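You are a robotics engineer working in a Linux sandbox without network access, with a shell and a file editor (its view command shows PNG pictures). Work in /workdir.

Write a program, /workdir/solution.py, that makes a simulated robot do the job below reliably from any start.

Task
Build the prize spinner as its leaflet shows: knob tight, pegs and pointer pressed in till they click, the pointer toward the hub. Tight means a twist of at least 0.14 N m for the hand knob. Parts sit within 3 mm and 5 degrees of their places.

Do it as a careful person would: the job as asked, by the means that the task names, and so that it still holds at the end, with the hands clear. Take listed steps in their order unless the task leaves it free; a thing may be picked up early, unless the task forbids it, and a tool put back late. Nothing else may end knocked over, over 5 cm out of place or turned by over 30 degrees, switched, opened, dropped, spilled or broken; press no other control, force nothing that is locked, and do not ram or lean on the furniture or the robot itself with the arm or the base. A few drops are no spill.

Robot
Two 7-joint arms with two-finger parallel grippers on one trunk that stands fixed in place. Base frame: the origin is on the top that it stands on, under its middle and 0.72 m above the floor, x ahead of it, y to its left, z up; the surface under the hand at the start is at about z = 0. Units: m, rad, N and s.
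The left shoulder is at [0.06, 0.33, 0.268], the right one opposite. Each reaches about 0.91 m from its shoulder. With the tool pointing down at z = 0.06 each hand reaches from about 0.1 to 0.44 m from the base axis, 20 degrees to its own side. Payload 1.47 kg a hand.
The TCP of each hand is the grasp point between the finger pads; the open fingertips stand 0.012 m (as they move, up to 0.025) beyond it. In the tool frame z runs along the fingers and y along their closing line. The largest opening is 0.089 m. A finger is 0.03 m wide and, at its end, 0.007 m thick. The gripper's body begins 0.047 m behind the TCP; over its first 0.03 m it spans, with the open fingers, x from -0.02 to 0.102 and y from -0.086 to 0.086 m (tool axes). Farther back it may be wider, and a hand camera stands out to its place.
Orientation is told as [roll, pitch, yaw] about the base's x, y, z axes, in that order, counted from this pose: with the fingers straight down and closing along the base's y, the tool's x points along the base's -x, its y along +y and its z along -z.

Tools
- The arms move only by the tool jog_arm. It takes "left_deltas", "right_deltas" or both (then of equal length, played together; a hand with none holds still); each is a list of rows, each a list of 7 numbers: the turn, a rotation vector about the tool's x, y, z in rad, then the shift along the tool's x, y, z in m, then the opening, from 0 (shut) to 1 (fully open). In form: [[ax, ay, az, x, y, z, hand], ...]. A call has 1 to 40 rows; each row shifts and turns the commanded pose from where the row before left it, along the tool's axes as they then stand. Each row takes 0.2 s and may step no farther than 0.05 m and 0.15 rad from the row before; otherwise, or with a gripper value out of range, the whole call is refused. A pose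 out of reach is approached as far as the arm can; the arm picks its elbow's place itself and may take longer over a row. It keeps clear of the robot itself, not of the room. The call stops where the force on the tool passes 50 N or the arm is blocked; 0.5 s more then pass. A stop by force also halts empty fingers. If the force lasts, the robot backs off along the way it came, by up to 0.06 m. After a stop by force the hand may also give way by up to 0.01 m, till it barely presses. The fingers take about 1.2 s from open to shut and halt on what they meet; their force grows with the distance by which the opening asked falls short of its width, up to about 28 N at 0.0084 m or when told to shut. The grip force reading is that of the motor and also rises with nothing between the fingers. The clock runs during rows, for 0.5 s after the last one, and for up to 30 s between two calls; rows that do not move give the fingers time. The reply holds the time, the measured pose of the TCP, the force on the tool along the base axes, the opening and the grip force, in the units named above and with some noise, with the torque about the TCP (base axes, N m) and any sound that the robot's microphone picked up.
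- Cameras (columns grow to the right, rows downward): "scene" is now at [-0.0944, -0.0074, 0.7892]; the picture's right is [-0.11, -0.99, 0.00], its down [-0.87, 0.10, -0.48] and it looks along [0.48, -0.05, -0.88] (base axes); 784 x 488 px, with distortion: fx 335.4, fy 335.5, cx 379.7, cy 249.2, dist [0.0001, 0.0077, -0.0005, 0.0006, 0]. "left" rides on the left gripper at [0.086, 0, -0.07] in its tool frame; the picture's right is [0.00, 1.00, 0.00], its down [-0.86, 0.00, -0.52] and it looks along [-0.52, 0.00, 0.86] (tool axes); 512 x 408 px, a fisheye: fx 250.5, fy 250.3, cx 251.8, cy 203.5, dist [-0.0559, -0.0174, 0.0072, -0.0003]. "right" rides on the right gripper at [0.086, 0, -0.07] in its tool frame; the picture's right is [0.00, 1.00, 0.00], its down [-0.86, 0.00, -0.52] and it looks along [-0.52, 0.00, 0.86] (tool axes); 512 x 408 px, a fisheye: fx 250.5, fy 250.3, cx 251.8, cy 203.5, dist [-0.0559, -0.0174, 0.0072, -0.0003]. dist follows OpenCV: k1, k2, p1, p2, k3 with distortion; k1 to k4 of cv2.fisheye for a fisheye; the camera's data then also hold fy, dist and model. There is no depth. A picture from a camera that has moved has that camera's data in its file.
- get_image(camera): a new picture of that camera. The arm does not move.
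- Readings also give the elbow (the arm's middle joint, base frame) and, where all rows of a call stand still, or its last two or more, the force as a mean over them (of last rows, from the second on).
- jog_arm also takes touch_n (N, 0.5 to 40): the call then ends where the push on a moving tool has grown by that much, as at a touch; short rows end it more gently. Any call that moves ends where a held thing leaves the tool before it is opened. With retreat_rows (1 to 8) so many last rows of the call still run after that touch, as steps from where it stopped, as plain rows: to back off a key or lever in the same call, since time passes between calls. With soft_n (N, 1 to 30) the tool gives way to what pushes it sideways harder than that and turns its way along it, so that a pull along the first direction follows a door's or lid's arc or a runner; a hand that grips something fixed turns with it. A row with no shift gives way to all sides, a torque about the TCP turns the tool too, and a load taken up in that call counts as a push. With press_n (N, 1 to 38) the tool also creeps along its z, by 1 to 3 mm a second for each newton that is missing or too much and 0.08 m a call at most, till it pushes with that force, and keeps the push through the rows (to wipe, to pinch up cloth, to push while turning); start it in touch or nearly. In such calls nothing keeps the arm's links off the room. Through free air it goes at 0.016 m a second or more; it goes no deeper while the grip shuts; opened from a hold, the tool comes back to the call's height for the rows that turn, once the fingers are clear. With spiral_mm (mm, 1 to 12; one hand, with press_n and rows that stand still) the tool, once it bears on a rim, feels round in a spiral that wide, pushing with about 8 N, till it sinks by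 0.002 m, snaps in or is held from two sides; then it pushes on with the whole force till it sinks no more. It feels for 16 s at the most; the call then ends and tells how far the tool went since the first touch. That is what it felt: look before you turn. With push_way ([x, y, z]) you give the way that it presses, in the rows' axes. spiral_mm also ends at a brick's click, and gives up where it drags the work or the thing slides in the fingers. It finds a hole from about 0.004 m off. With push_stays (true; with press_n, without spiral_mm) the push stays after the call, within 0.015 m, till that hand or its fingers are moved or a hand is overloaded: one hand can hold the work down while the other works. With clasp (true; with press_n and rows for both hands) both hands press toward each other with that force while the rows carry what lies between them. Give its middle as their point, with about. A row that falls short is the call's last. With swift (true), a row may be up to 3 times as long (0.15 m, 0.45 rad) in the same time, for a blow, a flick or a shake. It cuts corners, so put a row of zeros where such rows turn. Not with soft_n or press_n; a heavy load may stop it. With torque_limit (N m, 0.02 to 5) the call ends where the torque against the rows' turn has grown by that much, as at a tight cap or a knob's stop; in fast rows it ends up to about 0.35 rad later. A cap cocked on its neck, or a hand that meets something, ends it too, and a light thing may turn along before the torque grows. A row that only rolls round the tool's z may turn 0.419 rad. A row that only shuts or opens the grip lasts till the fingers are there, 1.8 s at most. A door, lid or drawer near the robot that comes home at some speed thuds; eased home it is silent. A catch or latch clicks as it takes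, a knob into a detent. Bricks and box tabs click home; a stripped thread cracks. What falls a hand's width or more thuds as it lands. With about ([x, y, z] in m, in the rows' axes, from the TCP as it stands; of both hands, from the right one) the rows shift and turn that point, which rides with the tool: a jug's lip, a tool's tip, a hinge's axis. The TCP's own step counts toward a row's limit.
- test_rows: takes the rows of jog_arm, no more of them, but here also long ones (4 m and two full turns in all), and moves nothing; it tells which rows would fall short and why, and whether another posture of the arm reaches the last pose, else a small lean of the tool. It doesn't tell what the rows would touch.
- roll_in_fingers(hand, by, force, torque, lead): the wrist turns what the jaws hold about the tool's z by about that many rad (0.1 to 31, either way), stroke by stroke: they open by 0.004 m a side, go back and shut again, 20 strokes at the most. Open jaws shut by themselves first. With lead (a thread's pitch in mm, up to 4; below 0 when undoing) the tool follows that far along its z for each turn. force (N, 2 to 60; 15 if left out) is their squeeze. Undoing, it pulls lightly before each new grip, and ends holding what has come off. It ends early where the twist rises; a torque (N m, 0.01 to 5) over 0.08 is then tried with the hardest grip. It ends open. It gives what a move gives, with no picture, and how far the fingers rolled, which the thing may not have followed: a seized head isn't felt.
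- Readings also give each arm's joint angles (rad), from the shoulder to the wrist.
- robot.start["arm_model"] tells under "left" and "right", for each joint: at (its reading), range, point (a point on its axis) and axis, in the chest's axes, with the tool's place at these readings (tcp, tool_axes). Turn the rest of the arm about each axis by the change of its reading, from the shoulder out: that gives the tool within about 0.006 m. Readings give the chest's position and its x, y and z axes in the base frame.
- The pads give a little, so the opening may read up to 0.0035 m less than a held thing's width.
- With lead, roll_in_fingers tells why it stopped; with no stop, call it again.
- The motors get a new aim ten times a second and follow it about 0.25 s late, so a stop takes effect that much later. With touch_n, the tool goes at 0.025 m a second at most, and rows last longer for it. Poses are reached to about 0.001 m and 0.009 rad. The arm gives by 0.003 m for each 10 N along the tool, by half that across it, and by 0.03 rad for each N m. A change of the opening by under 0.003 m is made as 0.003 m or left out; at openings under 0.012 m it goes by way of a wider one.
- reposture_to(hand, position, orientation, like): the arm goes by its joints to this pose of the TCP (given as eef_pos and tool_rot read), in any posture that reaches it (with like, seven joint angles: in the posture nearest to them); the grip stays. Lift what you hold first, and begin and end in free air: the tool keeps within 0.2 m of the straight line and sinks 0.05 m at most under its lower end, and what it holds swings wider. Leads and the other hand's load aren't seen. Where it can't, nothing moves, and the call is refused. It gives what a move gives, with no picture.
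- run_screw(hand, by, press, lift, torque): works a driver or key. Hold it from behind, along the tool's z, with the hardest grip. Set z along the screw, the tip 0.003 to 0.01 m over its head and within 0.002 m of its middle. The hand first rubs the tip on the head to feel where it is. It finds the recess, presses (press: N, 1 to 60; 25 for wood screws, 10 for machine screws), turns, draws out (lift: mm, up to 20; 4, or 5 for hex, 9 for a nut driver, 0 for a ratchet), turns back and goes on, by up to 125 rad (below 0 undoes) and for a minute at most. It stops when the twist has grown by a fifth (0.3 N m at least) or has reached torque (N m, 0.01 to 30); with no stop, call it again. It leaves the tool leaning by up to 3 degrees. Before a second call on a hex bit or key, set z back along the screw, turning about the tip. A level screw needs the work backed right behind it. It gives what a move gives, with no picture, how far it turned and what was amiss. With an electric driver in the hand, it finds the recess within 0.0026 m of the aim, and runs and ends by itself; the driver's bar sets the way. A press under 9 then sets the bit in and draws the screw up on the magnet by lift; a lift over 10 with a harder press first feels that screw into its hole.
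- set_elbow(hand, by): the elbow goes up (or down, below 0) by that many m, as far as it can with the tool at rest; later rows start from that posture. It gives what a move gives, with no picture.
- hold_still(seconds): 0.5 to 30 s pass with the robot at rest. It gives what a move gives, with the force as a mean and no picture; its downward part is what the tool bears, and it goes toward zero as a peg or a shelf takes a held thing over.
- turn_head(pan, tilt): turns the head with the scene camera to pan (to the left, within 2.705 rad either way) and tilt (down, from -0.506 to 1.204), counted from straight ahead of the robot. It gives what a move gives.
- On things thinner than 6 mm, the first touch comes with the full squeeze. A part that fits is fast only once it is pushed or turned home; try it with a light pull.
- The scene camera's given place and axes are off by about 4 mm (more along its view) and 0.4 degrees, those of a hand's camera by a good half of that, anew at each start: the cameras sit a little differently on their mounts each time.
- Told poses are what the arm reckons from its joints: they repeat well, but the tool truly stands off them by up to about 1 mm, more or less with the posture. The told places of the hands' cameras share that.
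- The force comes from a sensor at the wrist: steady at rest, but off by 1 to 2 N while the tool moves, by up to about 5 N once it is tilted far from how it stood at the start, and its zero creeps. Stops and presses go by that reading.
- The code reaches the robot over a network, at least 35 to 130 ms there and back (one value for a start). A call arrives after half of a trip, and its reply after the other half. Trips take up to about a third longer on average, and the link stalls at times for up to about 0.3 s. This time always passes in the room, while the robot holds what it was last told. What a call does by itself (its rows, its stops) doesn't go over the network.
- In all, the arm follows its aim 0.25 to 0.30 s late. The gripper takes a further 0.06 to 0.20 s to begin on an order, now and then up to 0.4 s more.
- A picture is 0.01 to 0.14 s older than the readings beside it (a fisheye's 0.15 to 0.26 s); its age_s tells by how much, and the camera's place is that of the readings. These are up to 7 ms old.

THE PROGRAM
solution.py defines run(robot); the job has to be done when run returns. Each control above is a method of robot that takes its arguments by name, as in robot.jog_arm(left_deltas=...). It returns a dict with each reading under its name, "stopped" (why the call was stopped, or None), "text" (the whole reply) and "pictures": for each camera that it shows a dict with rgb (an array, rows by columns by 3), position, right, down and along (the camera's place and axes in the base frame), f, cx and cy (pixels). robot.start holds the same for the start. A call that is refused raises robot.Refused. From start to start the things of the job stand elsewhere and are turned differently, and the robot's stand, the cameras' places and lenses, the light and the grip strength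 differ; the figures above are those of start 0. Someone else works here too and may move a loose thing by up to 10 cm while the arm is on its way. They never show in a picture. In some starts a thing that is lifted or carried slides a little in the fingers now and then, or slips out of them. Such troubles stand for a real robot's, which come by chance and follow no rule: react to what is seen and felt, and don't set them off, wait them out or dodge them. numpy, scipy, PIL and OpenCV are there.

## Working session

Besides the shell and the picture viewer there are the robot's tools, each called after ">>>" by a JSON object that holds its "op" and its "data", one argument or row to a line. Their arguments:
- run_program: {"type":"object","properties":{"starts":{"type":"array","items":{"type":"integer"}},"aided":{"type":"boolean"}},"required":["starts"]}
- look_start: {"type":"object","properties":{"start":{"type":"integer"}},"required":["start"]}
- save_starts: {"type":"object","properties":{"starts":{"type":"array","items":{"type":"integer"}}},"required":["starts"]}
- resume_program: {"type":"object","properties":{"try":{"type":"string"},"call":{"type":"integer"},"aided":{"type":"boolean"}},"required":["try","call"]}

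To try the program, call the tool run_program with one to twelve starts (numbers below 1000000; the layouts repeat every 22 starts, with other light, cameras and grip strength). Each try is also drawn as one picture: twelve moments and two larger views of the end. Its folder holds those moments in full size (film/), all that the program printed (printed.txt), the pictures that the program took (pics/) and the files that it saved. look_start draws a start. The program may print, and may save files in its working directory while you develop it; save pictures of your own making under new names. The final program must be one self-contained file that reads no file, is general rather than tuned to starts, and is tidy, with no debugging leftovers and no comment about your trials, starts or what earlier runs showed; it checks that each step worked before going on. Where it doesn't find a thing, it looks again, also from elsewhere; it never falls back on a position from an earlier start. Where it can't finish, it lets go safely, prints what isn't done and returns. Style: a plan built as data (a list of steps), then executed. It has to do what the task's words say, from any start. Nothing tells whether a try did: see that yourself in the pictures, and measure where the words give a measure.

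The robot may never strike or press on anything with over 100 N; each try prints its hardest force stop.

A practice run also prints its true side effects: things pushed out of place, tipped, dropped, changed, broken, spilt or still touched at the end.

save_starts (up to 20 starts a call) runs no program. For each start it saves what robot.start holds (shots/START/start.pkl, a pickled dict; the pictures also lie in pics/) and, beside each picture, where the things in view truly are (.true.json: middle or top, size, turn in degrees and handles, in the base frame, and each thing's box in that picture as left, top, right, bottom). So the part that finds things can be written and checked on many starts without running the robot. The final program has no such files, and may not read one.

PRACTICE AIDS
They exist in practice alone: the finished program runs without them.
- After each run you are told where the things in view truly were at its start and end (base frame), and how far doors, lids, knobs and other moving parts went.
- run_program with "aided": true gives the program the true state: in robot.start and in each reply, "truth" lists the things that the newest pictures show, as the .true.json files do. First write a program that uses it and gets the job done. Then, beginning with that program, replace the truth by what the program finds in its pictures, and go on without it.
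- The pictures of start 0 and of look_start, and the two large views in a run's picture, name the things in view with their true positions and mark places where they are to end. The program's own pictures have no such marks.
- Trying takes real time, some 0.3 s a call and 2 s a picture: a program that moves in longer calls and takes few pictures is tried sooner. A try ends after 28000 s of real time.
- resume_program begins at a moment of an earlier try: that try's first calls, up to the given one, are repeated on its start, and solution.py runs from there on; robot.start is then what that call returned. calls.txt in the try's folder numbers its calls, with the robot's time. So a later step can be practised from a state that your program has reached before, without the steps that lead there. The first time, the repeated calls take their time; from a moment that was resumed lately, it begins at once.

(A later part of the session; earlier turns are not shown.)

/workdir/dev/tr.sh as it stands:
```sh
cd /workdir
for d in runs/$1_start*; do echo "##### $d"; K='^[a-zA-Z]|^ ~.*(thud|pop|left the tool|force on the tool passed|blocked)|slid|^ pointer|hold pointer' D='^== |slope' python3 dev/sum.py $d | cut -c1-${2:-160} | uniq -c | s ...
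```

>>> {"op": "run_program", "data": {
  "starts": [300,301,302,303,304,305,306,307,308,309,310,311]
}}

```text
start 300: the program ran to its end; ended at 1070 s after 633 calls; force stops 0; side effects: none; picture: runs/069_start300/film.png
truly, at the start (base frame, m): spinner plinth middle [0.313, -0.085, 0.055], turned -90.0 degrees; axle collar middle [0.235, 0.319, 0.019], turned -90.0 degrees; thrust bearing middle [0.236, 0.244, 0.017], turned -90.0 degrees; thick washer middle [0.381, -0.403, 0.022], turned -90.0 degrees; painted wheel middle [0.408, 0.268, 0.026], turned -90.0 degrees; wheel peg middle [0.235, -0.231, 0.029], turned 0.0 degrees; wheel peg middle [0.235, -0.289, 0.029], turned 0.0 degrees; wheel peg middle [0.236, -0.347, 0.029], turned 0.0 degrees; wheel peg middle [0.236, -0.405, 0.029], turned 0.0 degrees; wheel peg middle [0.295, -0.231, 0.029], turned 0.0 degrees; wheel peg middle [0.295, -0.289, 0.029], turned 0.0 degrees; wheel peg middle [0.296, -0.347, 0.029], turned 0.0 degrees; wheel peg middle [0.296, -0.405, 0.029], turned 0.0 degrees; hand knob middle [0.38, -0.325, 0.023], turned 0.0 degrees; wheel pointer middle [0.378, -0.245, 0.046], turned -90.0 degrees; spinner board middle [0.353, -0.035, 0.013], turned -90.0 degrees
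truly, at the end (base frame, m): spinner plinth middle [0.314, -0.086, 0.055], turned -90.0 degrees; thick washer middle [0.289, -0.086, 0.088], turned -147.0 degrees; painted wheel middle [0.289, -0.085, 0.072], turned -90.0 degrees; wheel peg middle [0.32, -0.011, 0.076], turned 176.0 degrees; wheel peg middle [0.215, -0.116, 0.075], turned -23.0 degrees; wheel peg middle [0.215, -0.054, 0.076], turned -47.0 degrees; wheel peg middle [0.363, -0.116, 0.076], turned 144.0 degrees; wheel peg middle [0.258, -0.011, 0.075], turned -117.0 degrees; wheel peg middle [0.32, -0.16, 0.075], turned 69.0 degrees; wheel peg middle [0.258, -0.16, 0.075], turned 35.0 degrees; wheel peg middle [0.364, -0.055, 0.076], turned -173.0 degrees; hand knob middle [0.289, -0.086, 0.102], turned 94.0 degrees; wheel pointer middle [0.395, -0.085, 0.056], turned -89.0 degrees; spinner board middle [0.353, -0.035, 0.013], turned -90.0 degrees; leaflet middle [0.634, -0.247, 0.133], turned -90.0 degrees; leaflet middle [0.632, 0.22, 0.133], turned -90.0 degrees

start 301: the program ran to its end; ended at 1052 s after 606 calls; force stops 0; side effects: none; picture: runs/069_start301/film.png
truly, at the start (base frame, m): spinner plinth middle [0.3, -0.087, 0.055], turned -91.0 degrees; axle collar middle [0.234, 0.32, 0.019], turned -91.0 degrees; thrust bearing middle [0.233, 0.245, 0.017], turned -91.0 degrees; thick washer middle [0.358, -0.406, 0.022], turned -91.0 degrees; painted wheel middle [0.406, 0.264, 0.026], turned -91.0 degrees; wheel peg middle [0.217, -0.23, 0.029], turned -1.0 degrees; wheel peg middle [0.216, -0.288, 0.029], turned -1.0 degrees; wheel peg middle [0.215, -0.346, 0.029], turned -1.0 degrees; wheel peg middle [0.213, -0.404, 0.029], turned -1.0 degrees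; wheel peg middle [0.277, -0.231, 0.029], turned -1.0 degrees; wheel peg middle [0.276, -0.289, 0.029], turned -1.0 degrees; wheel peg middle [0.275, -0.347, 0.029], turned -1.0 degrees; wheel peg middle [0.273, -0.405, 0.029], turned -1.0 degrees; hand knob middle [0.36, -0.328, 0.023], turned -1.0 degrees; wheel pointer middle [0.36, -0.248, 0.046], turned -91.0 degrees; leaflet middle [0.632, 0.17, 0.133], turned -90.0 degrees
truly, at the end (base frame, m): spinner plinth middle [0.3, -0.088, 0.055], turned -92.0 degrees; thick washer middle [0.275, -0.087, 0.088], turned -147.0 degrees; painted wheel middle [0.276, -0.087, 0.072], turned -91.0 degrees; wheel peg middle [0.202, -0.055, 0.076], turned -98.0 degrees; wheel peg middle [0.35, -0.057, 0.075], turned 155.0 degrees; wheel peg middle [0.201, -0.116, 0.075], turned -9.0 degrees; wheel peg middle [0.349, -0.119, 0.076], turned 144.0 degrees; wheel peg middle [0.308, -0.013, 0.076], turned -177.0 degrees; wheel peg middle [0.244, -0.16, 0.075], turned 22.0 degrees; wheel peg middle [0.305, -0.161, 0.075], turned 72.0 degrees; wheel peg middle [0.246, -0.012, 0.075], turned -83.0 degrees; hand knob middle [0.275, -0.087, 0.102], turned 96.0 degrees; wheel pointer middle [0.382, -0.09, 0.056], turned -90.0 degrees; spinner board middle [0.342, -0.038, 0.013], turned -91.0 degrees; leaflet middle [0.632, -0.27, 0.133], turned -90.0 degrees; leaflet middle [0.632, 0.17, 0.133], turned -90.0 degrees

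start 302: the program ran to its end; ended at 1136 s after 677 calls; force stops 0; side effects: none; picture: runs/069_start302/film.png
truly, at the start (base frame, m): spinner plinth middle [0.301, -0.074, 0.055], turned -91.0 degrees; axle collar middle [0.234, 0.332, 0.019], turned -91.0 degrees; thrust bearing middle [0.232, 0.257, 0.017], turned -91.0 degrees; thick washer middle [0.36, -0.393, 0.022], turned -91.0 degrees; painted wheel middle [0.406, 0.277, 0.026], turned -91.0 degrees; wheel peg middle [0.218, -0.217, 0.029], turned -1.0 degrees; wheel peg middle [0.217, -0.275, 0.029], turned -1.0 degrees; wheel peg middle [0.216, -0.333, 0.029], turned -1.0 degrees; wheel peg middle [0.215, -0.391, 0.029], turned -1.0 degrees; wheel peg middle [0.278, -0.219, 0.029], turned -1.0 degrees; wheel peg middle [0.277, -0.277, 0.029], turned -1.0 degrees; wheel peg middle [0.276, -0.335, 0.029], turned -1.0 degrees; wheel peg middle [0.275, -0.393, 0.029], turned -1.0 degrees; hand knob middle [0.361, -0.315, 0.023], turned -1.0 degrees; wheel pointer middle [0.361, -0.235, 0.046], turned -91.0 degrees; spinner board middle [0.342, -0.025, 0.013], turned -91.0 degrees
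truly, at the end (base frame, m): spinner plinth middle [0.301, -0.075, 0.055], turned -92.0 degrees; thick washer middle [0.276, -0.074, 0.088], turned -141.0 degrees; painted wheel middle [0.276, -0.074, 0.072], turned -92.0 degrees; wheel peg middle [0.201, -0.102, 0.075], turned -52.0 degrees; wheel peg middle [0.243, -0.147, 0.076], turned 21.0 degrees; wheel peg middle [0.247, 0.001, 0.076], turned -111.0 degrees; wheel peg middle [0.349, -0.107, 0.075], turned 142.0 degrees; wheel peg middle [0.351, -0.046, 0.076], turned 131.0 degrees; wheel peg middle [0.202, -0.041, 0.076], turned -70.0 degrees; wheel peg middle [0.304, -0.149, 0.076], turned 71.0 degrees; wheel peg middle [0.309, 0.0, 0.076], turned -130.0 degrees; hand knob middle [0.276, -0.074, 0.102], turned 96.0 degrees; wheel pointer middle [0.382, -0.078, 0.056], turned -90.0 degrees; spinner board middle [0.342, -0.025, 0.013], turned -91.0 degrees; leaflet middle [0.627, -0.279, 0.133], turned -90.0 degrees; leaflet middle [0.632, 0.17, 0.133], turned -90.0 degrees

start 303: the program ran to its end; ended at 1051 s after 658 calls; force stops 0; side effects: none; picture: runs/069_start303/film.png
truly, at the start (base frame, m): spinner plinth middle [0.313, -0.079, 0.055], turned -91.0 degrees; axle collar middle [0.243, 0.327, 0.019], turned -91.0 degrees; thrust bearing middle [0.242, 0.252, 0.017], turned -91.0 degrees; thick washer middle [0.374, -0.398, 0.022], turned -91.0 degrees; painted wheel middle [0.415, 0.273, 0.026], turned -91.0 degrees; wheel peg middle [0.231, -0.223, 0.029], turned -1.0 degrees; wheel peg middle [0.23, -0.281, 0.029], turned -1.0 degrees; wheel peg middle [0.229, -0.339, 0.029], turned -1.0 degrees; wheel peg middle [0.229, -0.397, 0.029], turned -1.0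 degrees; wheel peg middle [0.291, -0.224, 0.029], turned -1.0 degrees; wheel peg middle [0.29, -0.282, 0.029], turned -1.0 degrees; wheel peg middle [0.289, -0.34, 0.029], turned -1.0 degrees; wheel peg middle [0.289, -0.398, 0.029], turned -1.0 degrees; hand knob middle [0.375, -0.32, 0.023], turned -1.0 degrees; wheel pointer middle [0.374, -0.24, 0.046], turned -91.0 degrees; spinner board middle [0.353, -0.03, 0.013], turned -91.0 degrees
truly, at the end (base frame, m): spinner plinth middle [0.312, -0.079, 0.055], turned -91.0 degrees; thick washer middle [0.287, -0.079, 0.088], turned -144.0 degrees; painted wheel middle [0.287, -0.079, 0.072], turned -91.0 degrees; wheel peg middle [0.319, -0.004, 0.076], turned 173.0 degrees; wheel peg middle [0.213, -0.047, 0.076], turned -70.0 degrees; wheel peg middle [0.213, -0.109, 0.076], turned -18.0 degrees; wheel peg middle [0.362, -0.11, 0.076], turned 142.0 degrees; wheel peg middle [0.257, -0.004, 0.075], turned -127.0 degrees; wheel peg middle [0.256, -0.153, 0.076], turned 21.0 degrees; wheel peg middle [0.317, -0.153, 0.076], turned 62.0 degrees; wheel peg middle [0.362, -0.049, 0.076], turned -174.0 degrees; hand knob middle [0.287, -0.079, 0.102], turned 96.0 degrees; wheel pointer middle [0.394, -0.08, 0.056], turned -90.0 degrees; spinner board middle [0.353, -0.03, 0.013], turned -91.0 degrees; leaflet middle [0.632, -0.27, 0.133], turned -90.0 degrees; leaflet middle [0.632, 0.17, 0.133], turned -90.0 degrees

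start 304: the program ran to its end; ended at 939 s after 557 calls; force stops 0; side effects: none; picture: runs/069_start304/film.png
truly, at the start (base frame, m): spinner plinth middle [0.3, -0.078, 0.055], turned -89.0 degrees; axle collar middle [0.218, 0.325, 0.019], turned -89.0 degrees; thrust bearing middle [0.219, 0.25, 0.017], turned -89.0 degrees; thick washer middle [0.371, -0.395, 0.022], turned -89.0 degrees; painted wheel middle [0.392, 0.276, 0.026], turned -89.0 degrees; wheel peg middle [0.223, -0.225, 0.029], turned 1.0 degrees; wheel peg middle [0.224, -0.283, 0.029], turned 1.0 degrees; wheel peg middle [0.225, -0.341, 0.029], turned 1.0 degrees; wheel peg middle [0.226, -0.399, 0.029], turned 1.0 degrees; wheel peg middle [0.283, -0.224, 0.029], turned 1.0 degrees; wheel peg middle [0.284, -0.282, 0.029], turned 1.0 degrees; wheel peg middle [0.285, -0.34, 0.029], turned 1.0 degrees; wheel peg middle [0.286, -0.398, 0.029], turned 1.0 degrees; hand knob middle [0.369, -0.317, 0.023], turned 1.0 degrees; wheel pointer middle [0.366, -0.237, 0.046], turned -89.0 degrees; spinner board middle [0.339, -0.028, 0.013], turned -89.0 degrees
truly, at the end (base frame, m): spinner plinth middle [0.3, -0.078, 0.055], turned -89.0 degrees; thick washer middle [0.275, -0.079, 0.088], turned -145.0 degrees; painted wheel middle [0.275, -0.078, 0.072], turned -89.0 degrees; wheel peg middle [0.244, -0.004, 0.075], turned -137.0 degrees; wheel peg middle [0.246, -0.153, 0.075], turned 22.0 degrees; wheel peg middle [0.201, -0.048, 0.075], turned -49.0 degrees; wheel peg middle [0.35, -0.108, 0.076], turned 146.0 degrees; wheel peg middle [0.349, -0.047, 0.075], turned 163.0 degrees; wheel peg middle [0.201, -0.11, 0.076], turned -22.0 degrees; wheel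 peg middle [0.307, -0.152, 0.075], turned 82.0 degrees; wheel peg middle [0.305, -0.004, 0.076], turned -127.0 degrees; hand knob middle [0.275, -0.079, 0.102], turned 99.0 degrees; wheel pointer middle [0.382, -0.077, 0.056], turned -87.0 degrees; spinner board middle [0.339, -0.028, 0.013], turned -89.0 degrees; leaflet middle [0.63, -0.273, 0.133], turned -88.0 degrees; leaflet middle [0.632, 0.17, 0.133], turned -90.0 degrees

start 305: the program ran to its end; ended at 1039 s after 636 calls; force stops 0; side effects: none; picture: runs/069_start305/film.png
truly, at the start (base frame, m): spinner plinth middle [0.308, -0.078, 0.055], turned -91.0 degrees; axle collar middle [0.242, 0.328, 0.019], turned -91.0 degrees; thrust bearing middle [0.241, 0.253, 0.017], turned -91.0 degrees; thick washer middle [0.366, -0.398, 0.022], turned -91.0 degrees; painted wheel middle [0.414, 0.272, 0.026], turned -91.0 degrees; wheel peg middle [0.225, -0.221, 0.029], turned -1.0 degrees; wheel peg middle [0.224, -0.279, 0.029], turned -1.0 degrees; wheel peg middle [0.222, -0.337, 0.029], turned -1.0 degrees; wheel peg middle [0.221, -0.395, 0.029], turned -1.0 degrees; wheel peg middle [0.285, -0.223, 0.029], turned -1.0 degrees; wheel peg middle [0.284, -0.281, 0.029], turned -1.0 degrees; wheel peg middle [0.282, -0.339, 0.029], turned -1.0 degrees; wheel peg middle [0.281, -0.397, 0.029], turned -1.0 degrees; hand knob middle [0.368, -0.32, 0.023], turned -1.0 degrees; wheel pointer middle [0.368, -0.24, 0.046], turned -91.0 degrees; spinner board middle [0.349, -0.029, 0.013], turned -91.0 degrees
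truly, at the end (base frame, m): spinner plinth middle [0.308, -0.079, 0.055], turned -91.0 degrees; thick washer middle [0.283, -0.078, 0.088], turned -146.0 degrees; painted wheel middle [0.283, -0.078, 0.072], turned -92.0 degrees; wheel peg middle [0.359, -0.049, 0.075], turned 128.0 degrees; wheel peg middle [0.21, -0.045, 0.076], turned -71.0 degrees; wheel peg middle [0.208, -0.106, 0.075], turned -17.0 degrees; wheel peg middle [0.357, -0.111, 0.075], turned 141.0 degrees; wheel peg middle [0.316, -0.005, 0.075], turned -176.0 degrees; wheel peg middle [0.25, -0.151, 0.076], turned 19.0 degrees; wheel peg middle [0.312, -0.153, 0.075], turned 72.0 degrees; wheel peg middle [0.255, -0.003, 0.075], turned -84.0 degrees; hand knob middle [0.283, -0.078, 0.102], turned 95.0 degrees; wheel pointer middle [0.389, -0.081, 0.056], turned -90.0 degrees; spinner board middle [0.349, -0.029, 0.013], turned -91.0 degrees; leaflet middle [0.632, 0.22, 0.133], turned -90.0 degrees; leaflet middle [0.632, -0.22, 0.133], turned -90.0 degrees

start 306: the program ran to its end; ended at 1316 s after 780 calls; force stops 0; side effects: none; picture: runs/069_start306/film.png
truly, at the start (base frame, m): spinner plinth middle [0.311, -0.09, 0.055], turned -90.0 degrees; axle collar middle [0.236, 0.316, 0.019], turned -90.0 degrees; thrust bearing middle [0.236, 0.241, 0.017], turned -90.0 degrees; thick washer middle [0.376, -0.408, 0.022], turned -90.0 degrees; painted wheel middle [0.409, 0.263, 0.026], turned -90.0 degrees; wheel peg middle [0.231, -0.234, 0.029], turned 0.0 degrees; wheel peg middle [0.231, -0.292, 0.029], turned 0.0 degrees; wheel peg middle [0.231, -0.35, 0.029], turned 0.0 degrees; wheel peg middle [0.231, -0.408, 0.029], turned 0.0 degrees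; wheel peg middle [0.291, -0.235, 0.029], turned 0.0 degrees; wheel peg middle [0.291, -0.293, 0.029], turned 0.0 degrees; wheel peg middle [0.291, -0.351, 0.029], turned 0.0 degrees; wheel peg middle [0.291, -0.409, 0.029], turned 0.0 degrees; hand knob middle [0.376, -0.33, 0.023], turned 0.0 degrees; wheel pointer middle [0.375, -0.25, 0.046], turned -90.0 degrees; spinner board middle [0.351, -0.04, 0.013], turned -90.0 degrees
truly, at the end (base frame, m): spinner plinth middle [0.311, -0.09, 0.055], turned -90.0 degrees; thick washer middle [0.286, -0.09, 0.088], turned -147.0 degrees; painted wheel middle [0.287, -0.09, 0.072], turned -90.0 degrees; wheel peg middle [0.317, -0.015, 0.075], turned 174.0 degrees; wheel peg middle [0.212, -0.12, 0.076], turned -24.0 degrees; wheel peg middle [0.212, -0.059, 0.075], turned -42.0 degrees; wheel peg middle [0.361, -0.12, 0.075], turned 144.0 degrees; wheel peg middle [0.361, -0.058, 0.076], turned 153.0 degrees; wheel peg middle [0.317, -0.164, 0.076], turned 68.0 degrees; wheel peg middle [0.256, -0.164, 0.076], turned 51.0 degrees; wheel peg middle [0.255, -0.015, 0.076], turned -82.0 degrees; hand knob middle [0.286, -0.09, 0.102], turned 83.0 degrees; wheel pointer middle [0.393, -0.09, 0.056], turned -90.0 degrees; spinner board middle [0.351, -0.04, 0.013], turned -90.0 degrees; leaflet middle [0.632, -0.27, 0.133], turned -90.0 degrees; leaflet middle [0.632, 0.17, 0.133], turned -90.0 degrees

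start 307: the program ran to its end; ended at 946 s after 551 calls; force stops 0; side effects: none; picture: runs/069_start307/film.png
truly, at the start (base frame, m): spinner plinth middle [0.294, -0.077, 0.055], turned -91.0 degrees; axle collar middle [0.227, 0.33, 0.019], turned -91.0 degrees; thrust bearing middle [0.226, 0.255, 0.017], turned -91.0 degrees; thick washer middle [0.353, -0.396, 0.022], turned -91.0 degrees; painted wheel middle [0.399, 0.274, 0.026], turned -91.0 degrees; wheel peg middle [0.212, -0.22, 0.029], turned -1.0 degrees; wheel peg middle [0.21, -0.278, 0.029], turned -1.0 degrees; wheel peg middle [0.209, -0.336, 0.029], turned -1.0 degrees; wheel peg middle [0.208, -0.394, 0.029], turned -1.0 degrees; wheel peg middle [0.272, -0.221, 0.029], turned -1.0 degrees; wheel peg middle [0.27, -0.279, 0.029], turned -1.0 degrees; wheel peg middle [0.269, -0.337, 0.029], turned -1.0 degrees; wheel peg middle [0.268, -0.395, 0.029], turned -1.0 degrees; hand knob middle [0.355, -0.318, 0.023], turned -1.0 degrees; wheel pointer middle [0.355, -0.238, 0.046], turned -91.0 degrees; spinner board middle [0.335, -0.027, 0.013], turned -91.0 degrees
truly, at the end (base frame, m): spinner plinth middle [0.295, -0.079, 0.055], turned -92.0 degrees; thick washer middle [0.27, -0.078, 0.088], turned -145.0 degrees; painted wheel middle [0.27, -0.078, 0.072], turned -92.0 degrees; wheel peg middle [0.197, -0.044, 0.076], turned -95.0 degrees; wheel peg middle [0.194, -0.106, 0.075], turned -28.0 degrees; wheel peg middle [0.241, -0.002, 0.076], turned -107.0 degrees; wheel peg middle [0.343, -0.111, 0.075], turned 143.0 degrees; wheel peg middle [0.345, -0.049, 0.075], turned 132.0 degrees; wheel peg middle [0.237, -0.15, 0.076], turned 20.0 degrees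; wheel peg middle [0.298, -0.153, 0.075], turned 69.0 degrees; wheel peg middle [0.303, -0.004, 0.076], turned -130.0 degrees; hand knob middle [0.27, -0.078, 0.102], turned 96.0 degrees; wheel pointer middle [0.376, -0.083, 0.056], turned -91.0 degrees; spinner board middle [0.335, -0.028, 0.013], turned -91.0 degrees; leaflet middle [0.631, -0.281, 0.133], turned -92.0 degrees; leaflet middle [0.632, 0.17, 0.133], turned -90.0 degrees

start 308: the program ran to its end; ended at 959 s after 595 calls; force stops 0; side effects: none; picture: runs/069_start308/film.png
truly, at the start (base frame, m): spinner plinth middle [0.304, -0.084, 0.055], turned -91.0 degrees; axle collar middle [0.233, 0.322, 0.019], turned -91.0 degrees; thrust bearing middle [0.232, 0.247, 0.017], turned -91.0 degrees; thick washer middle [0.366, -0.402, 0.022], turned -91.0 degrees; painted wheel middle [0.405, 0.268, 0.026], turned -91.0 degrees; wheel peg middle [0.222, -0.228, 0.029], turned -1.0 degrees; wheel peg middle [0.222, -0.286, 0.029], turned -1.0 degrees; wheel peg middle [0.221, -0.344, 0.029], turned -1.0 degrees; wheel peg middle [0.221, -0.402, 0.029], turned -1.0 degrees; wheel peg middle [0.282, -0.228, 0.029], turned -1.0 degrees; wheel peg middle [0.282, -0.286, 0.029], turned -1.0 degrees; wheel peg middle [0.281, -0.344, 0.029], turned -1.0 degrees; wheel peg middle [0.281, -0.402, 0.029], turned -1.0 degrees; hand knob middle [0.367, -0.324, 0.023], turned -1.0 degrees; wheel pointer middle [0.366, -0.244, 0.046], turned -91.0 degrees; spinner board middle [0.344, -0.034, 0.013], turned -91.0 degrees
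truly, at the end (base frame, m): spinner plinth middle [0.304, -0.084, 0.055], turned -91.0 degrees; painted wheel middle [0.279, -0.083, 0.072], turned -91.0 degrees; wheel peg middle [0.311, -0.009, 0.075], turned 175.0 degrees; wheel peg middle [0.204, -0.113, 0.076], turned -25.0 degrees; wheel peg middle [0.206, -0.051, 0.075], turned -55.0 degrees; wheel peg middle [0.353, -0.115, 0.076], turned 143.0 degrees; wheel peg middle [0.355, -0.053, 0.075], turned 143.0 degrees; wheel peg middle [0.247, -0.157, 0.076], turned 21.0 degrees; wheel peg middle [0.309, -0.158, 0.076], turned 71.0 degrees; wheel peg middle [0.25, -0.008, 0.076], turned -83.0 degrees; hand knob middle [0.279, -0.083, 0.102], turned 95.0 degrees; wheel pointer middle [0.386, -0.085, 0.056], turned -90.0 degrees; spinner board middle [0.344, -0.034, 0.013], turned -91.0 degrees; leaflet middle [0.626, -0.291, 0.133], turned -92.0 degrees; leaflet middle [0.632, 0.17, 0.133], turned -90.0 degrees

start 309: the program ran to its end; ended at 1070 s after 686 calls; force stops 0; side effects: none; picture: runs/069_start309/film.png
truly, at the start (base frame, m): spinner plinth middle [0.296, -0.073, 0.055], turned -91.0 degrees; axle collar middle [0.229, 0.334, 0.019], turned -91.0 degrees; thrust bearing middle [0.227, 0.259, 0.017], turned -91.0 degrees; thick washer middle [0.354, -0.392, 0.022], turned -91.0 degrees; painted wheel middle [0.401, 0.278, 0.026], turned -91.0 degrees; wheel peg middle [0.213, -0.216, 0.029], turned -1.0 degrees; wheel peg middle [0.211, -0.274, 0.029], turned -1.0 degrees; wheel peg middle [0.21, -0.332, 0.029], turned -1.0 degrees; wheel peg middle [0.209, -0.39, 0.029], turned -1.0 degrees; wheel peg middle [0.273, -0.217, 0.029], turned -1.0 degrees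; wheel peg middle [0.271, -0.275, 0.029], turned -1.0 degrees; wheel peg middle [0.27, -0.333, 0.029], turned -1.0 degrees; wheel peg middle [0.269, -0.391, 0.029], turned -1.0 degrees; hand knob middle [0.356, -0.314, 0.023], turned -1.0 degrees; wheel pointer middle [0.356, -0.234, 0.046], turned -91.0 degrees; spinner board middle [0.337, -0.024, 0.013], turned -91.0 degrees
truly, at the end (base frame, m): spinner plinth middle [0.296, -0.073, 0.055], turned -91.0 degrees; thick washer middle [0.271, -0.072, 0.088], turned -148.0 degrees; painted wheel middle [0.271, -0.072, 0.072], turned -92.0 degrees; wheel peg middle [0.304, 0.002, 0.076], turned 172.0 degrees; wheel peg middle [0.196, -0.101, 0.076], turned -27.0 degrees; wheel peg middle [0.198, -0.039, 0.075], turned -67.0 degrees; wheel peg middle [0.345, -0.105, 0.076], turned 141.0 degrees; wheel peg middle [0.346, -0.043, 0.075], turned 131.0 degrees; wheel peg middle [0.238, -0.146, 0.076], turned 21.0 degrees; wheel peg middle [0.3, -0.147, 0.075], turned 66.0 degrees; wheel peg middle [0.243, 0.003, 0.075], turned -85.0 degrees; hand knob middle [0.271, -0.072, 0.102], turned 95.0 degrees; wheel pointer middle [0.377, -0.075, 0.056], turned -89.0 degrees; spinner board middle [0.337, -0.024, 0.013], turned -91.0 degrees; leaflet middle [0.626, -0.294, 0.133], turned -90.0 degrees; leaflet middle [0.632, 0.17, 0.133], turned -90.0 degrees

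start 310: the program ran to its end; ended at 1300 s after 748 calls; force stops 0; side effects: none; picture: runs/069_start310/film.png
truly, at the start (base frame, m): spinner plinth middle [0.323, -0.092, 0.055], turned -90.0 degrees; axle collar middle [0.249, 0.313, 0.019], turned -90.0 degrees; thrust bearing middle [0.249, 0.238, 0.017], turned -90.0 degrees; thick washer middle [0.388, -0.41, 0.022], turned -90.0 degrees; painted wheel middle [0.422, 0.261, 0.026], turned -90.0 degrees; wheel peg middle [0.243, -0.237, 0.029], turned 0.0 degrees; wheel peg middle [0.243, -0.295, 0.029], turned 0.0 degrees; wheel peg middle [0.243, -0.353, 0.029], turned 0.0 degrees; wheel peg middle [0.243, -0.411, 0.029], turned 0.0 degrees; wheel peg middle [0.303, -0.237, 0.029], turned 0.0 degrees; wheel peg middle [0.303, -0.295, 0.029], turned 0.0 degrees; wheel peg middle [0.303, -0.353, 0.029], turned 0.0 degrees; wheel peg middle [0.303, -0.411, 0.029], turned 0.0 degrees; hand knob middle [0.388, -0.332, 0.023], turned 0.0 degrees; wheel pointer middle [0.387, -0.252, 0.046], turned -90.0 degrees; spinner board middle [0.364, -0.042, 0.013], turned -90.0 degrees
truly, at the end (base frame, m): spinner plinth middle [0.324, -0.093, 0.055], turned -91.0 degrees; thick washer middle [0.299, -0.093, 0.088], turned -149.0 degrees; painted wheel middle [0.299, -0.093, 0.072], turned -91.0 degrees; wheel peg middle [0.225, -0.06, 0.076], turned 172.0 degrees; wheel peg middle [0.267, -0.166, 0.076], turned 22.0 degrees; wheel peg middle [0.224, -0.122, 0.075], turned 8.0 degrees; wheel peg middle [0.373, -0.125, 0.075], turned 142.0 degrees; wheel peg middle [0.374, -0.063, 0.076], turned 153.0 degrees; wheel peg middle [0.329, -0.167, 0.075], turned 68.0 degrees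; wheel peg middle [0.331, -0.019, 0.075], turned -133.0 degrees; wheel peg middle [0.27, -0.018, 0.075], turned 38.0 degrees; hand knob middle [0.299, -0.093, 0.102], turned 95.0 degrees; wheel pointer middle [0.405, -0.095, 0.056], turned -90.0 degrees; spinner board middle [0.364, -0.042, 0.013], turned -90.0 degrees; leaflet middle [0.632, -0.27, 0.133], turned -90.0 degrees; leaflet middle [0.632, 0.17, 0.133], turned -90.0 degrees

start 311: the program ran to its end; ended at 1075 s after 657 calls; force stops 0; side effects: none; picture: runs/069_start311/film.png
truly, at the start (base frame, m): spinner plinth middle [0.299, -0.072, 0.055], turned -91.0 degrees; axle collar middle [0.229, 0.334, 0.019], turned -91.0 degrees; thrust bearing middle [0.228, 0.259, 0.017], turned -91.0 degrees; thick washer middle [0.359, -0.391, 0.022], turned -91.0 degrees; painted wheel middle [0.402, 0.28, 0.026], turned -91.0 degrees; wheel peg middle [0.217, -0.216, 0.029], turned -1.0 degrees; wheel peg middle [0.216, -0.274, 0.029], turned -1.0 degrees; wheel peg middle [0.215, -0.332, 0.029], turned -1.0 degrees; wheel peg middle [0.214, -0.39, 0.029], turned -1.0 degrees; wheel peg middle [0.277, -0.217, 0.029], turned -1.0 degrees; wheel peg middle [0.276, -0.275, 0.029], turned -1.0 degrees; wheel peg middle [0.275, -0.333, 0.029], turned -1.0 degrees; wheel peg middle [0.274, -0.391, 0.029], turned -1.0 degrees; hand knob middle [0.36, -0.313, 0.023], turned -1.0 degrees; wheel pointer middle [0.36, -0.233, 0.046], turned -91.0 degrees; spinner board middle [0.339, -0.023, 0.013], turned -91.0 degrees
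truly, at the end (base frame, m): spinner plinth middle [0.299, -0.074, 0.055], turned -92.0 degrees; thick washer middle [0.274, -0.073, 0.088], turned -142.0 degrees; painted wheel middle [0.274, -0.073, 0.072], turned -92.0 degrees; wheel peg middle [0.307, 0.001, 0.075], turned 174.0 degrees; wheel peg middle [0.199, -0.101, 0.076], turned -28.0 degrees; wheel peg middle [0.201, -0.04, 0.076], turned -62.0 degrees; wheel peg middle [0.348, -0.106, 0.075], turned 141.0 degrees; wheel peg middle [0.349, -0.044, 0.076], turned 132.0 degrees; wheel peg middle [0.241, -0.146, 0.075], turned 17.0 degrees; wheel peg middle [0.303, -0.148, 0.076], turned 71.0 degrees; wheel peg middle [0.246, 0.003, 0.075], turned -86.0 degrees; hand knob middle [0.274, -0.073, 0.102], turned 94.0 degrees; wheel pointer middle [0.38, -0.078, 0.056], turned -90.0 degrees; spinner board middle [0.339, -0.023, 0.013], turned -91.0 degrees; leaflet middle [0.632, 0.22, 0.133], turned -90.0 degrees; leaflet middle [0.632, -0.22, 0.133], turned -90.0 degrees
```

```bash
cd /workdir && cp -r src src_v10 && ls && wc -l src/*.py && sh dev/tr.sh 069 160 40
```

```text
dev
pics
runs
shots
solution.py
src
src_v1
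src_v10
src_v2
src_v3
src_v4
src_v5
src_v6
src_v7
src_v8
src_v9
start0
tab.py
v
  205 src/a_geometry.py
  172 src/b_seeing.py
  374 src/c_kit.py
  261 src/d_hands.py
  842 src/e_work.py
   68 src/f_plan.py
 1922 total
##### runs/069_start300
 hold pointer [0.68 0.17 0.] [0.03 0. -0.09] sup 0.86 0.73
 pointer [-0.61 -0.59 0.] 0.91 93
The spinner is built.
##### runs/069_start301
   > <slid? -0.02 0.41>
 hold pointer [0.36 -0.77 0.00] [-0.37 -0. -0.64] sup 0.75 0.67
 pointer [-1.32 -0.60 0.] 0.88 93
The spinner is built.
##### runs/069_start302
 hold pointer [0.91 -0.34 0.00] [-0.16 0. 0.82] sup 0.73 0.69
 pointer [-0.22 0.07 0.] 0.96 93
The spinner is built.
##### runs/069_start303
 hold pointer [0.25 -0.72 -0.25] [0.65 0.63 0.15] sup 0.60 0.75
 pointer [-0.91 -0.12 0.] 0.95 94
The spinner is built.
##### runs/069_start304
 hold pointer [0.35 -0.69 0.00] [-0.33 0. -0.07] sup 0.72 0.74
 pointer [-0.61 0.23 0.] 0.92 93
The spinner is built.
##### runs/069_start305
 hold pointer [0.44 -0.37 0.00] [-0.17 0. -0.26] sup 0.69 0.52
 pointer [-0.50 0.24 0.] 0.92 93
The spinner is built.
##### runs/069_start306
put the wheel on the axle: the wheel did not slide onto the axle
   > <slid? 3.64 0.54>
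 ~ 191 jog_arm ['stopped in row 5 (right hand): the held thing left the tool; the commanded pose is now the measured one']
screw the knob tight: the knob slipped out of the fingers
   > <slid? 1.99 0.69>
 hold pointer [0.22 -0.51 0.00] [-0.11 -0. 1.11] sup 0.70 0.51
 pointer [-0.05 -0.15 0.] 0.91 93
The spinner is built.
##### runs/069_start307
 hold pointer [0.07 -0.83 -0.00] [-0.29 0. 0.13] sup 0.64 0.64
 pointer [-0.26 0.66 0.] 0.90 92
The spinner is built.
##### runs/069_start308
   > <slid? 1.60 0.75>
 hold pointer [-0.24 -0.20 0.00] [-0.15 -0. 0.83] sup 0.81 0.54
 pointer [0.09 -0.06 0.] 0.95 103
The spinner is built.
##### runs/069_start309
 hold pointer [-0.38 -0.77 -0.00] [-0.19 0. -0.80] sup 0.74 0.63
 pointer [-0.99 -0.03 0.] 0.95 103
The spinner is built.
##### runs/069_start310
   > <slid? 1.79 0.76>
 ~ 314 jog_arm ['heard: thud', 'stopped in row 5 (right hand): the held thing left the tool; the commanded pose is now the measured one']
press in peg 3: the peg slipped out of the fingers
   > <slid? 1.52 0.61>
 ~ 445 jog_arm ['heard: thud', 'stopped in row 5 (right hand): the held thing left the tool; the commanded pose is now the measured one']
press in peg 5: the peg slipped out of the fingers
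 hold pointer [0.77 -0.24 -0.] [-0.00 0. 0.21] sup 0.86 0.83
 pointer [0.17 0.42 0.] 0.92 94
The spinner is built.
##### runs/069_start311
 hold pointer [0.08 -0.44 0.00] [-0.20 0. 0.06] sup 0.67 0.62
 pointer [0.39 -0.00 0.] 0.94 103
The spinner is built.
```

```bash
cd /workdir && cat dev/build.sh && cat dev/tr.sh && cat src/a_geometry.py src/b_seeing.py
```

```text
# build.sh [final | - | statefile] [stop step] [extra file]
cd /workdir
if [ "$1" = final ]; then cat src/[a-f]*.py | grep -v '#dbg$' > solution.py; else cat src/[a-f]*.py dev/dbg.py > solution.py
if [ -f "$1" ]; then echo "RESUME = $(cat $1)" >> solution.py; python3 -c "print('call',eval(open('$1').read())['call'])"; fi
if [ -n "$2" ]; then echo "STOP = $2" >> solution.py; fi
if [ -n "$3" ]; then cat $3 >> solution.py; fi
fi
python3 -c "import solution"; wc -l solution.py
cd /workdir
for d in runs/$1_start*; do echo "##### $d"; K='^[a-zA-Z]|^ ~.*(thud|pop|left the tool|force on the tool passed|blocked)|slid|^ pointer|hold pointer' D='^== |slope' python3 dev/sum.py $d | cut -c1-${2:-160} | uniq -c | sed 's/^ *1 //' | head -${3:-24}; done
"""Builds the prize spinner with two arms, guided by the hand cameras.

The steps are listed in PLAN at the end of the file.  Units: m, rad, N, s.
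"""
import math
import time
from dataclasses import dataclass, field, replace
from functools import cached_property

import cv2
import numpy as np
from scipy.ndimage import gaussian_filter1d
from scipy.spatial.transform import Rotation

MM = 0.001
X, Y, UP = np.eye(3)
TOOL_DOWN = np.diag([-1.0, 1.0, -1.0])


class Trouble(Exception):
    """A step cannot be carried on."""


# ------------------------------------------------------------------ geometry

def turn(vector):
    return Rotation.from_rotvec(vector).as_matrix()


def turn_vector(matrix):
    return Rotation.from_matrix(matrix).as_rotvec()


def unit(vector):
    return vector / (np.linalg.norm(vector, axis=-1, keepdims=True) + 1e-12)


def level(vector):
    return vector * [1, 1, 0]


def heading(angle):
    return np.array([math.cos(angle), math.sin(angle), 0.0])


def bearing(vector):
    return math.atan2(vector[1], vector[0])


def wrap(angle, period=2 * math.pi):
    return (angle + period / 2) % period - period / 2


def sunflower(number):
    """The numbered point of a pattern that fills the ground around its middle evenly."""
    return 0.25 * MM * math.sqrt(number) * heading(2.4 * number)


def swing(a, b):
    """The shortest turn from direction a to direction b."""
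    axis = np.cross(a, b)
    return turn(unit(axis) * math.atan2(np.linalg.norm(axis), np.dot(a, b)))


def downward(yaw, lean=0.0):
    """Tool axes with the fingers down; lean tips them about their closing line."""
    return turn(UP * yaw) @ turn(Y * lean) @ TOOL_DOWN


@dataclass
class Pose:
    at: np.ndarray
    axes: np.ndarray = field(default_factory=lambda: np.eye(3))

    def __matmul__(self, other):
        return Pose(self.place(other.at), self.axes @ other.axes)

    def place(self, points):
        return points @ self.axes.T + self.at

    def place_edges(self, edges):
        return np.c_[self.place(edges[:, :3]), edges[:, 3:] @ self.axes.T]

    def inverse(self):
        return Pose(-self.at @ self.axes, self.axes.T)

    def shifted(self, by):
        return Pose(self.at + by, self.axes)

    def spun(self, angle):
        """Turned about the plumb line through its origin."""
        return Pose(self.at, turn(UP * angle) @ self.axes)

    def nudged(self, change):
        """Shifted by change[:3] and turned by change[3:] along its own axes."""
        return self @ Pose(change[:3], turn(change[3:]))

    @property
    def yaw(self):
        return bearing((swing(self.axes[:, 2], UP) @ self.axes)[:, 0])

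    @property
    def tilt(self):
        return math.acos(np.clip(self.axes[2, 2], -1, 1))


def tool_yaw(tool):
    return Pose(tool.at, tool.axes @ TOOL_DOWN).yaw


# -------------------------------------------------------------------- shapes

def circle(radius, count=24, middle=(0, 0)):
    """A polygon whose sides touch the circle."""
    angles = np.arange(count) * 2 * math.pi / count
    return np.c_[np.cos(angles), np.sin(angles)] * radius / math.cos(math.pi / count) + middle


def rectangle(x0, x1, y0, y1):
    return np.array([[x0, y0], [x1, y0], [x1, y1], [x0, y1]], float)


def trace(corners, z, spacing=3.0, closed=True):
    """Points and tangents (rows of six) along a level polygon given in mm."""
    corners = np.c_[corners, np.full(len(corners), z)]
    ends = np.roll(corners, -1, 0) if closed else corners[1:]
    rows = []
    for a, b in zip(corners, ends):
        count = max(1, round(np.linalg.norm(b - a) / spacing))
        rows += [np.r_[(a + (b - a) * (i + 0.5) / count) * MM, unit(b - a)] for i in range(count)]
    return np.array(rows)


class Prism:
    """An upright convex solid; its corners (anticlockwise) and heights are in mm."""

    def __init__(self, corners, low, high, spacing=3.0, domed=False):
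        self.top, self.bottom = trace(corners, high, spacing), trace(corners, low, spacing)
        self.domed = domed
        self.corners = np.c_[corners, np.zeros(len(corners))] * MM
        self.sides = unit(np.cross(np.roll(self.corners, -1, 0) - self.corners, UP))
        self.normals = np.r_[self.sides, [UP, -UP]]
        self.limits = np.r_[(self.sides * self.corners).sum(1), high * MM, -low * MM]
        count = max(1, round((high - low) / spacing))
        self.heights = (low + (high - low) * (np.arange(count) + 0.5) / count) * MM

    def edges(self, eye):
        """Its rims, and the upright edges that bound it as seen from eye."""
        facing = ((eye - self.corners) * self.sides).sum(1) > 0
        uprights = [np.r_[corner + UP * z, UP]
                    for corner in self.corners[facing != np.roll(facing, 1)] for z in self.heights]
        top = self.top
        if self.domed:
            top = top[((eye - top[:, :3]) * np.cross(top[:, 3:], UP)).sum(1) < 0]
        return np.r_[top, self.bottom, np.reshape(uprights, (-1, 6))]

    def hides(self, points, eye, margin):
        outside = points @ self.normals.T - self.limits - margin
        rate = (eye - points) @ self.normals.T + 1e-12
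        crossing = -outside / rate
        enters = np.where(rate < 0, crossing, 0).max(1)
        leaves = np.where(rate > 0, crossing, 1).min(1)
        return np.maximum(enters, 0) < np.minimum(leaves, 1)


class Shape:
    """Solids, and marks (rims of holes, printed lines) on their upper faces."""

    def __init__(self, solids, marks=(), plain=()):
        self.solids = list(solids) + list(plain)
        self.outlined = solids
        self.marks = np.concatenate([np.zeros((0, 6)), *marks])

    @cached_property
    def rims(self):
        """Points that reach as far as its solids do."""
        return np.concatenate([rim[:, :3] for solid in self.solids for rim in (solid.top, solid.bottom)])

    def holds(self, points, margin):
        return np.any([(points @ solid.normals.T < solid.limits + margin).all(-1) for solid in self.solids], axis=0)

    def hides(self, points, eye, margin):
        hidden = np.zeros(len(points), bool)
        for solid in self.solids:
            hidden |= solid.hides(points, eye, margin)
        return hidden

    def edges(self, eye):
        """Points and tangents of the edges that show from eye, in its own axes."""
        edges = np.concatenate([self.marks] + [solid.edges(eye) for solid in self.outlined])
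        return edges[~self.hides(edges[:, :3], eye, -0.15 * MM)]


def finger_shape(width):
    half = width / MM / 2
    sections = ((half + 0.8, half + 9, -20, 25), (half + 0.8, half + 14, -20, 8), (half + 1, half + 38, -60, -17))
    return Shape([Prism(rectangle(-15, 15, *sorted((side * inner, side * outer))), low, high, 5)
                  for side in (-1, 1) for inner, outer, low, high in sections])


def hand_points(width):
    """Points all over the hand's underside, in the tool's axes."""
    body = [[x, y, -47] for x in range(-20, 103, 10) for y in range(-85, 86, 10) if x <= 20 or abs(y) <= 35]
    return np.concatenate([solid.top[:, :3] for solid in finger_shape(width).solids] + [np.array(body) * MM])


# -------------------------------------------------------------------- seeing

def told_pose(picture):
    u, _, vt = np.linalg.svd(np.array([picture["right"], picture["down"], picture["along"]]).T)
    return Pose(np.array(picture["position"], float), u @ vt)


class View:
    """One picture of a hand's fisheye camera."""

    LAST_ROW = 335
    WIDEST_ANGLE = 0.98

    def __init__(self, picture, tool, mount):
        self.image = picture["rgb"].astype(np.float32)
        self.focal = np.array([picture["f"], picture["fy"]])
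        self.centre = np.array([picture["cx"], picture["cy"]])
        self.distortion = np.r_[picture["dist"][:4][::-1], 1]
        self.told = told_pose(picture)
        self.camera = self.told.nudged(mount)
        self.tool = tool
        self.blinds = []        # shapes and poses of what is in the way

    @cached_property
    def board_colour(self):
        """The colour of the tan board, which is picked out against the hand's white body."""
        white = np.median(self.image[-28:-8, 200:310].reshape(-1, 3), axis=0) + 1
        pixels = self.image[:self.LAST_ROW:4, ::4].reshape(-1, 3) + 1
        red, green, blue = np.log(pixels / white).T
        tan = pixels[(abs(red - green - 0.13) < 0.13) & (abs(blue - green + 0.33) < 0.17) & (green > -0.7)]
        if len(tan) < 50:
            return white * [1.42, 1.25, 0.93]
        return np.median(tan[tan[:, 1] >= np.percentile(tan[:, 1], 40)], axis=0)

    def project(self, points, camera=None):
        camera = camera or self.camera
        local = (points - camera.at) @ camera.axes
        across = np.hypot(local[..., 0], local[..., 1]) + 1e-12
        angle = np.arctan2(across, local[..., 2])
        spread = angle * np.polyval(self.distortion, np.minimum(angle, 1.3) ** 2) / across
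        return local[..., :2] * spread[..., None] * self.focal + self.centre

    def between(self, a, b):
        """The angle that lies between two points."""
        return np.linalg.norm(unit(a - self.camera.at) - unit(b - self.camera.at))

    def frames(self, points):
        pixels = self.project(points)
        ahead = unit(points - self.camera.at) @ self.camera.axes[:, 2]
        return ((ahead > math.cos(self.WIDEST_ANGLE)) & (pixels > 5).all(-1)
                & (pixels < [self.image.shape[1] - 6, self.LAST_ROW]).all(-1))

    def shows(self, points, blinds=()):
        shown = self.frames(points)
        for shape, pose in [*self.blinds, *blinds]:
            back = pose.inverse()
            shown &= ~shape.hides(back.place(points), back.place(self.camera.at), 0.8 * MM)
        return shown

    def sample(self, pixels):
        pixels = pixels.astype(np.float32)
        return cv2.remap(self.image, pixels[..., 0], pixels[..., 1], cv2.INTER_CUBIC)

    def match(self, shape, pose, reach, blinds=()):
        """Pairs the shape's visible edges with picture edges up to reach pixels away."""
        edges = shape.edges(pose.inverse().place(self.camera.at))
        edges = edges[self.shows(pose.place(edges[:, :3]), blinds)]
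        if not len(edges):
            return Matches(self, np.zeros((0, 3)), *np.zeros((2, 0, 2)), np.zeros(0))
        pixels = self.project(pose.place(edges[:, :3]))
        along = unit(self.project(pose.place(edges[:, :3] + 0.1 * MM * edges[:, 3:])) - pixels)
        across = along[:, ::-1] * [1, -1]
        steps = np.arange(-reach - 2, reach + 2.01, 0.25)
        line = pixels[:, None] + steps[:, None] * across[:, None]
        profile = sum(self.sample(line + side * along[:, None]) for side in (-0.8, 0, 0.8)) / 3
        slope = 4 * np.linalg.norm(gaussian_filter1d(profile, 2.5, axis=1, order=1), axis=2)
        before, peak, after = slope[:, :-2], slope[:, 1:-1], slope[:, 2:]
        steps = steps[1:-1]
        is_peak = (peak >= before) & (peak > after) & (abs(steps) <= reach)
        merit = is_peak * peak * np.exp(-0.5 * (steps / (0.7 * reach)) ** 2)
        best = np.arange(len(edges)), merit.argmax(1)
        bend = np.minimum(before[best] - 2 * peak[best] + after[best], -1e-6)
        offset = steps[best[1]] + 0.25 * np.clip(0.5 * (before[best] - after[best]) / bend, -1, 1)
        contrast = is_peak[best] * peak[best] / (4 + 0.06 * profile.mean((1, 2)))
        return Matches(self, edges[:, :3], pixels + offset[:, None] * across, across, np.clip(contrast, 0, 1) ** 2)


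@dataclass
class Matches:
    view: View
    points: np.ndarray
    pixels: np.ndarray
    across: np.ndarray
    weights: np.ndarray

    def misses(self, pose, camera=None):
        return ((self.view.project(pose.place(self.points), camera) - self.pixels) * self.across).sum(1)


@dataclass
class Sighting:
    pose: Pose
    support: float      # share of the visible edges that the picture confirms
    count: int          # number of visible edge points


def clearest(sightings):
    return max(sightings, key=lambda sighting: sighting.support)


def solve(misses, weights, change, spread, scale):
    """Improves change by robust least squares; its parts are expected to lie within spread."""
    spread = np.asarray(spread, float)
    free = np.flatnonzero(spread)
    change = change.copy()
    for _ in range(3):
        now = misses(change)
        slopes = np.array([misses(change + 1e-6 * np.eye(len(spread))[i]) - now for i in free]).T / 1e-6
        trust = weights / (scale ** 2 + now ** 2)
        normal = slopes.T @ (slopes * trust[:, None]) + np.diag(spread[free] ** -2)
        change[free] -= np.linalg.solve(normal, slopes.T @ (trust * now) + change[free] / spread[free] ** 2)
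    return change


def fit(views, shape, guess, spread, reach=5, blinds=()):
    """Moves the shape from guess until its edges lie on those in the views."""
    def misses(change):
        return np.concatenate([matches.misses(guess.nudged(change)) for matches in found])

    change = np.zeros(6)
    for limit in [r for r in (12, 8, 5, 3, 2) if r <= reach] + [1.5, 1.5]:
        found = [view.match(shape, guess.nudged(change), limit, blinds) for view in views]
        weights = np.concatenate([matches.weights for matches in found])
        if len(weights) < 6:
            return Sighting(guess, 0.0, len(weights))
        change = solve(misses, weights, change, spread, limit / 4)
    support = np.mean((abs(misses(change)) < 0.9) * np.sqrt(weights))
    return Sighting(guess.nudged(change), float(support), len(weights))


def crossing(views, points):
    """Where the lines from the views' cameras through the points come closest together."""
    rays = [unit(point - view.camera.at) for view, point in zip(views, points)]
    across = [1.002 * np.eye(3) - np.outer(ray, ray) for ray in rays]
    return np.linalg.solve(sum(across), sum(matrix @ point for matrix, point in zip(across, points)))


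def finger_middle(view, width):
    """Where along the tool's y the middle between the fingertips shows, or None if they are unclear."""
    places = []
    for side in (-1, 1):
        edge = np.array([[0.015, side * (width / 2 + 0.0073), z, *UP] for z in np.linspace(0.017, 0.023, 8)])
        sighting = fit([view], Shape([], [edge]), view.tool, [0, 2 * MM, 0, 0, 0, 0], 3)
        if sighting.support < 0.8:
            return None
        places.append((view.tool.inverse() @ sighting.pose).at[1])
    return np.mean(places) if abs(places[0] - places[1]) < 2.5 * MM else None


def calibrate(views, shape, guess):
    """Finds how the camera really sits on its mount, from views of one thing that lies still."""
    def misses(change):
        return np.concatenate([m.misses(guess.nudged(change[:6]), m.view.told.nudged(change[6:])) for m in found])

    found = [view.match(shape, fit([view], shape, guess, FREE, 8).pose, 1.5) for view in views]
    weights = np.concatenate([matches.weights for matches in found])
    change = np.zeros(12)
    for scale in (3, 1, 0.5, 0.4):
        change = solve(misses, weights, change, FREE + [1 * MM] * 3 + [0.002] * 3, scale)
    return change[6:], guess.nudged(change[:6]), float(np.median(abs(misses(change))))
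```

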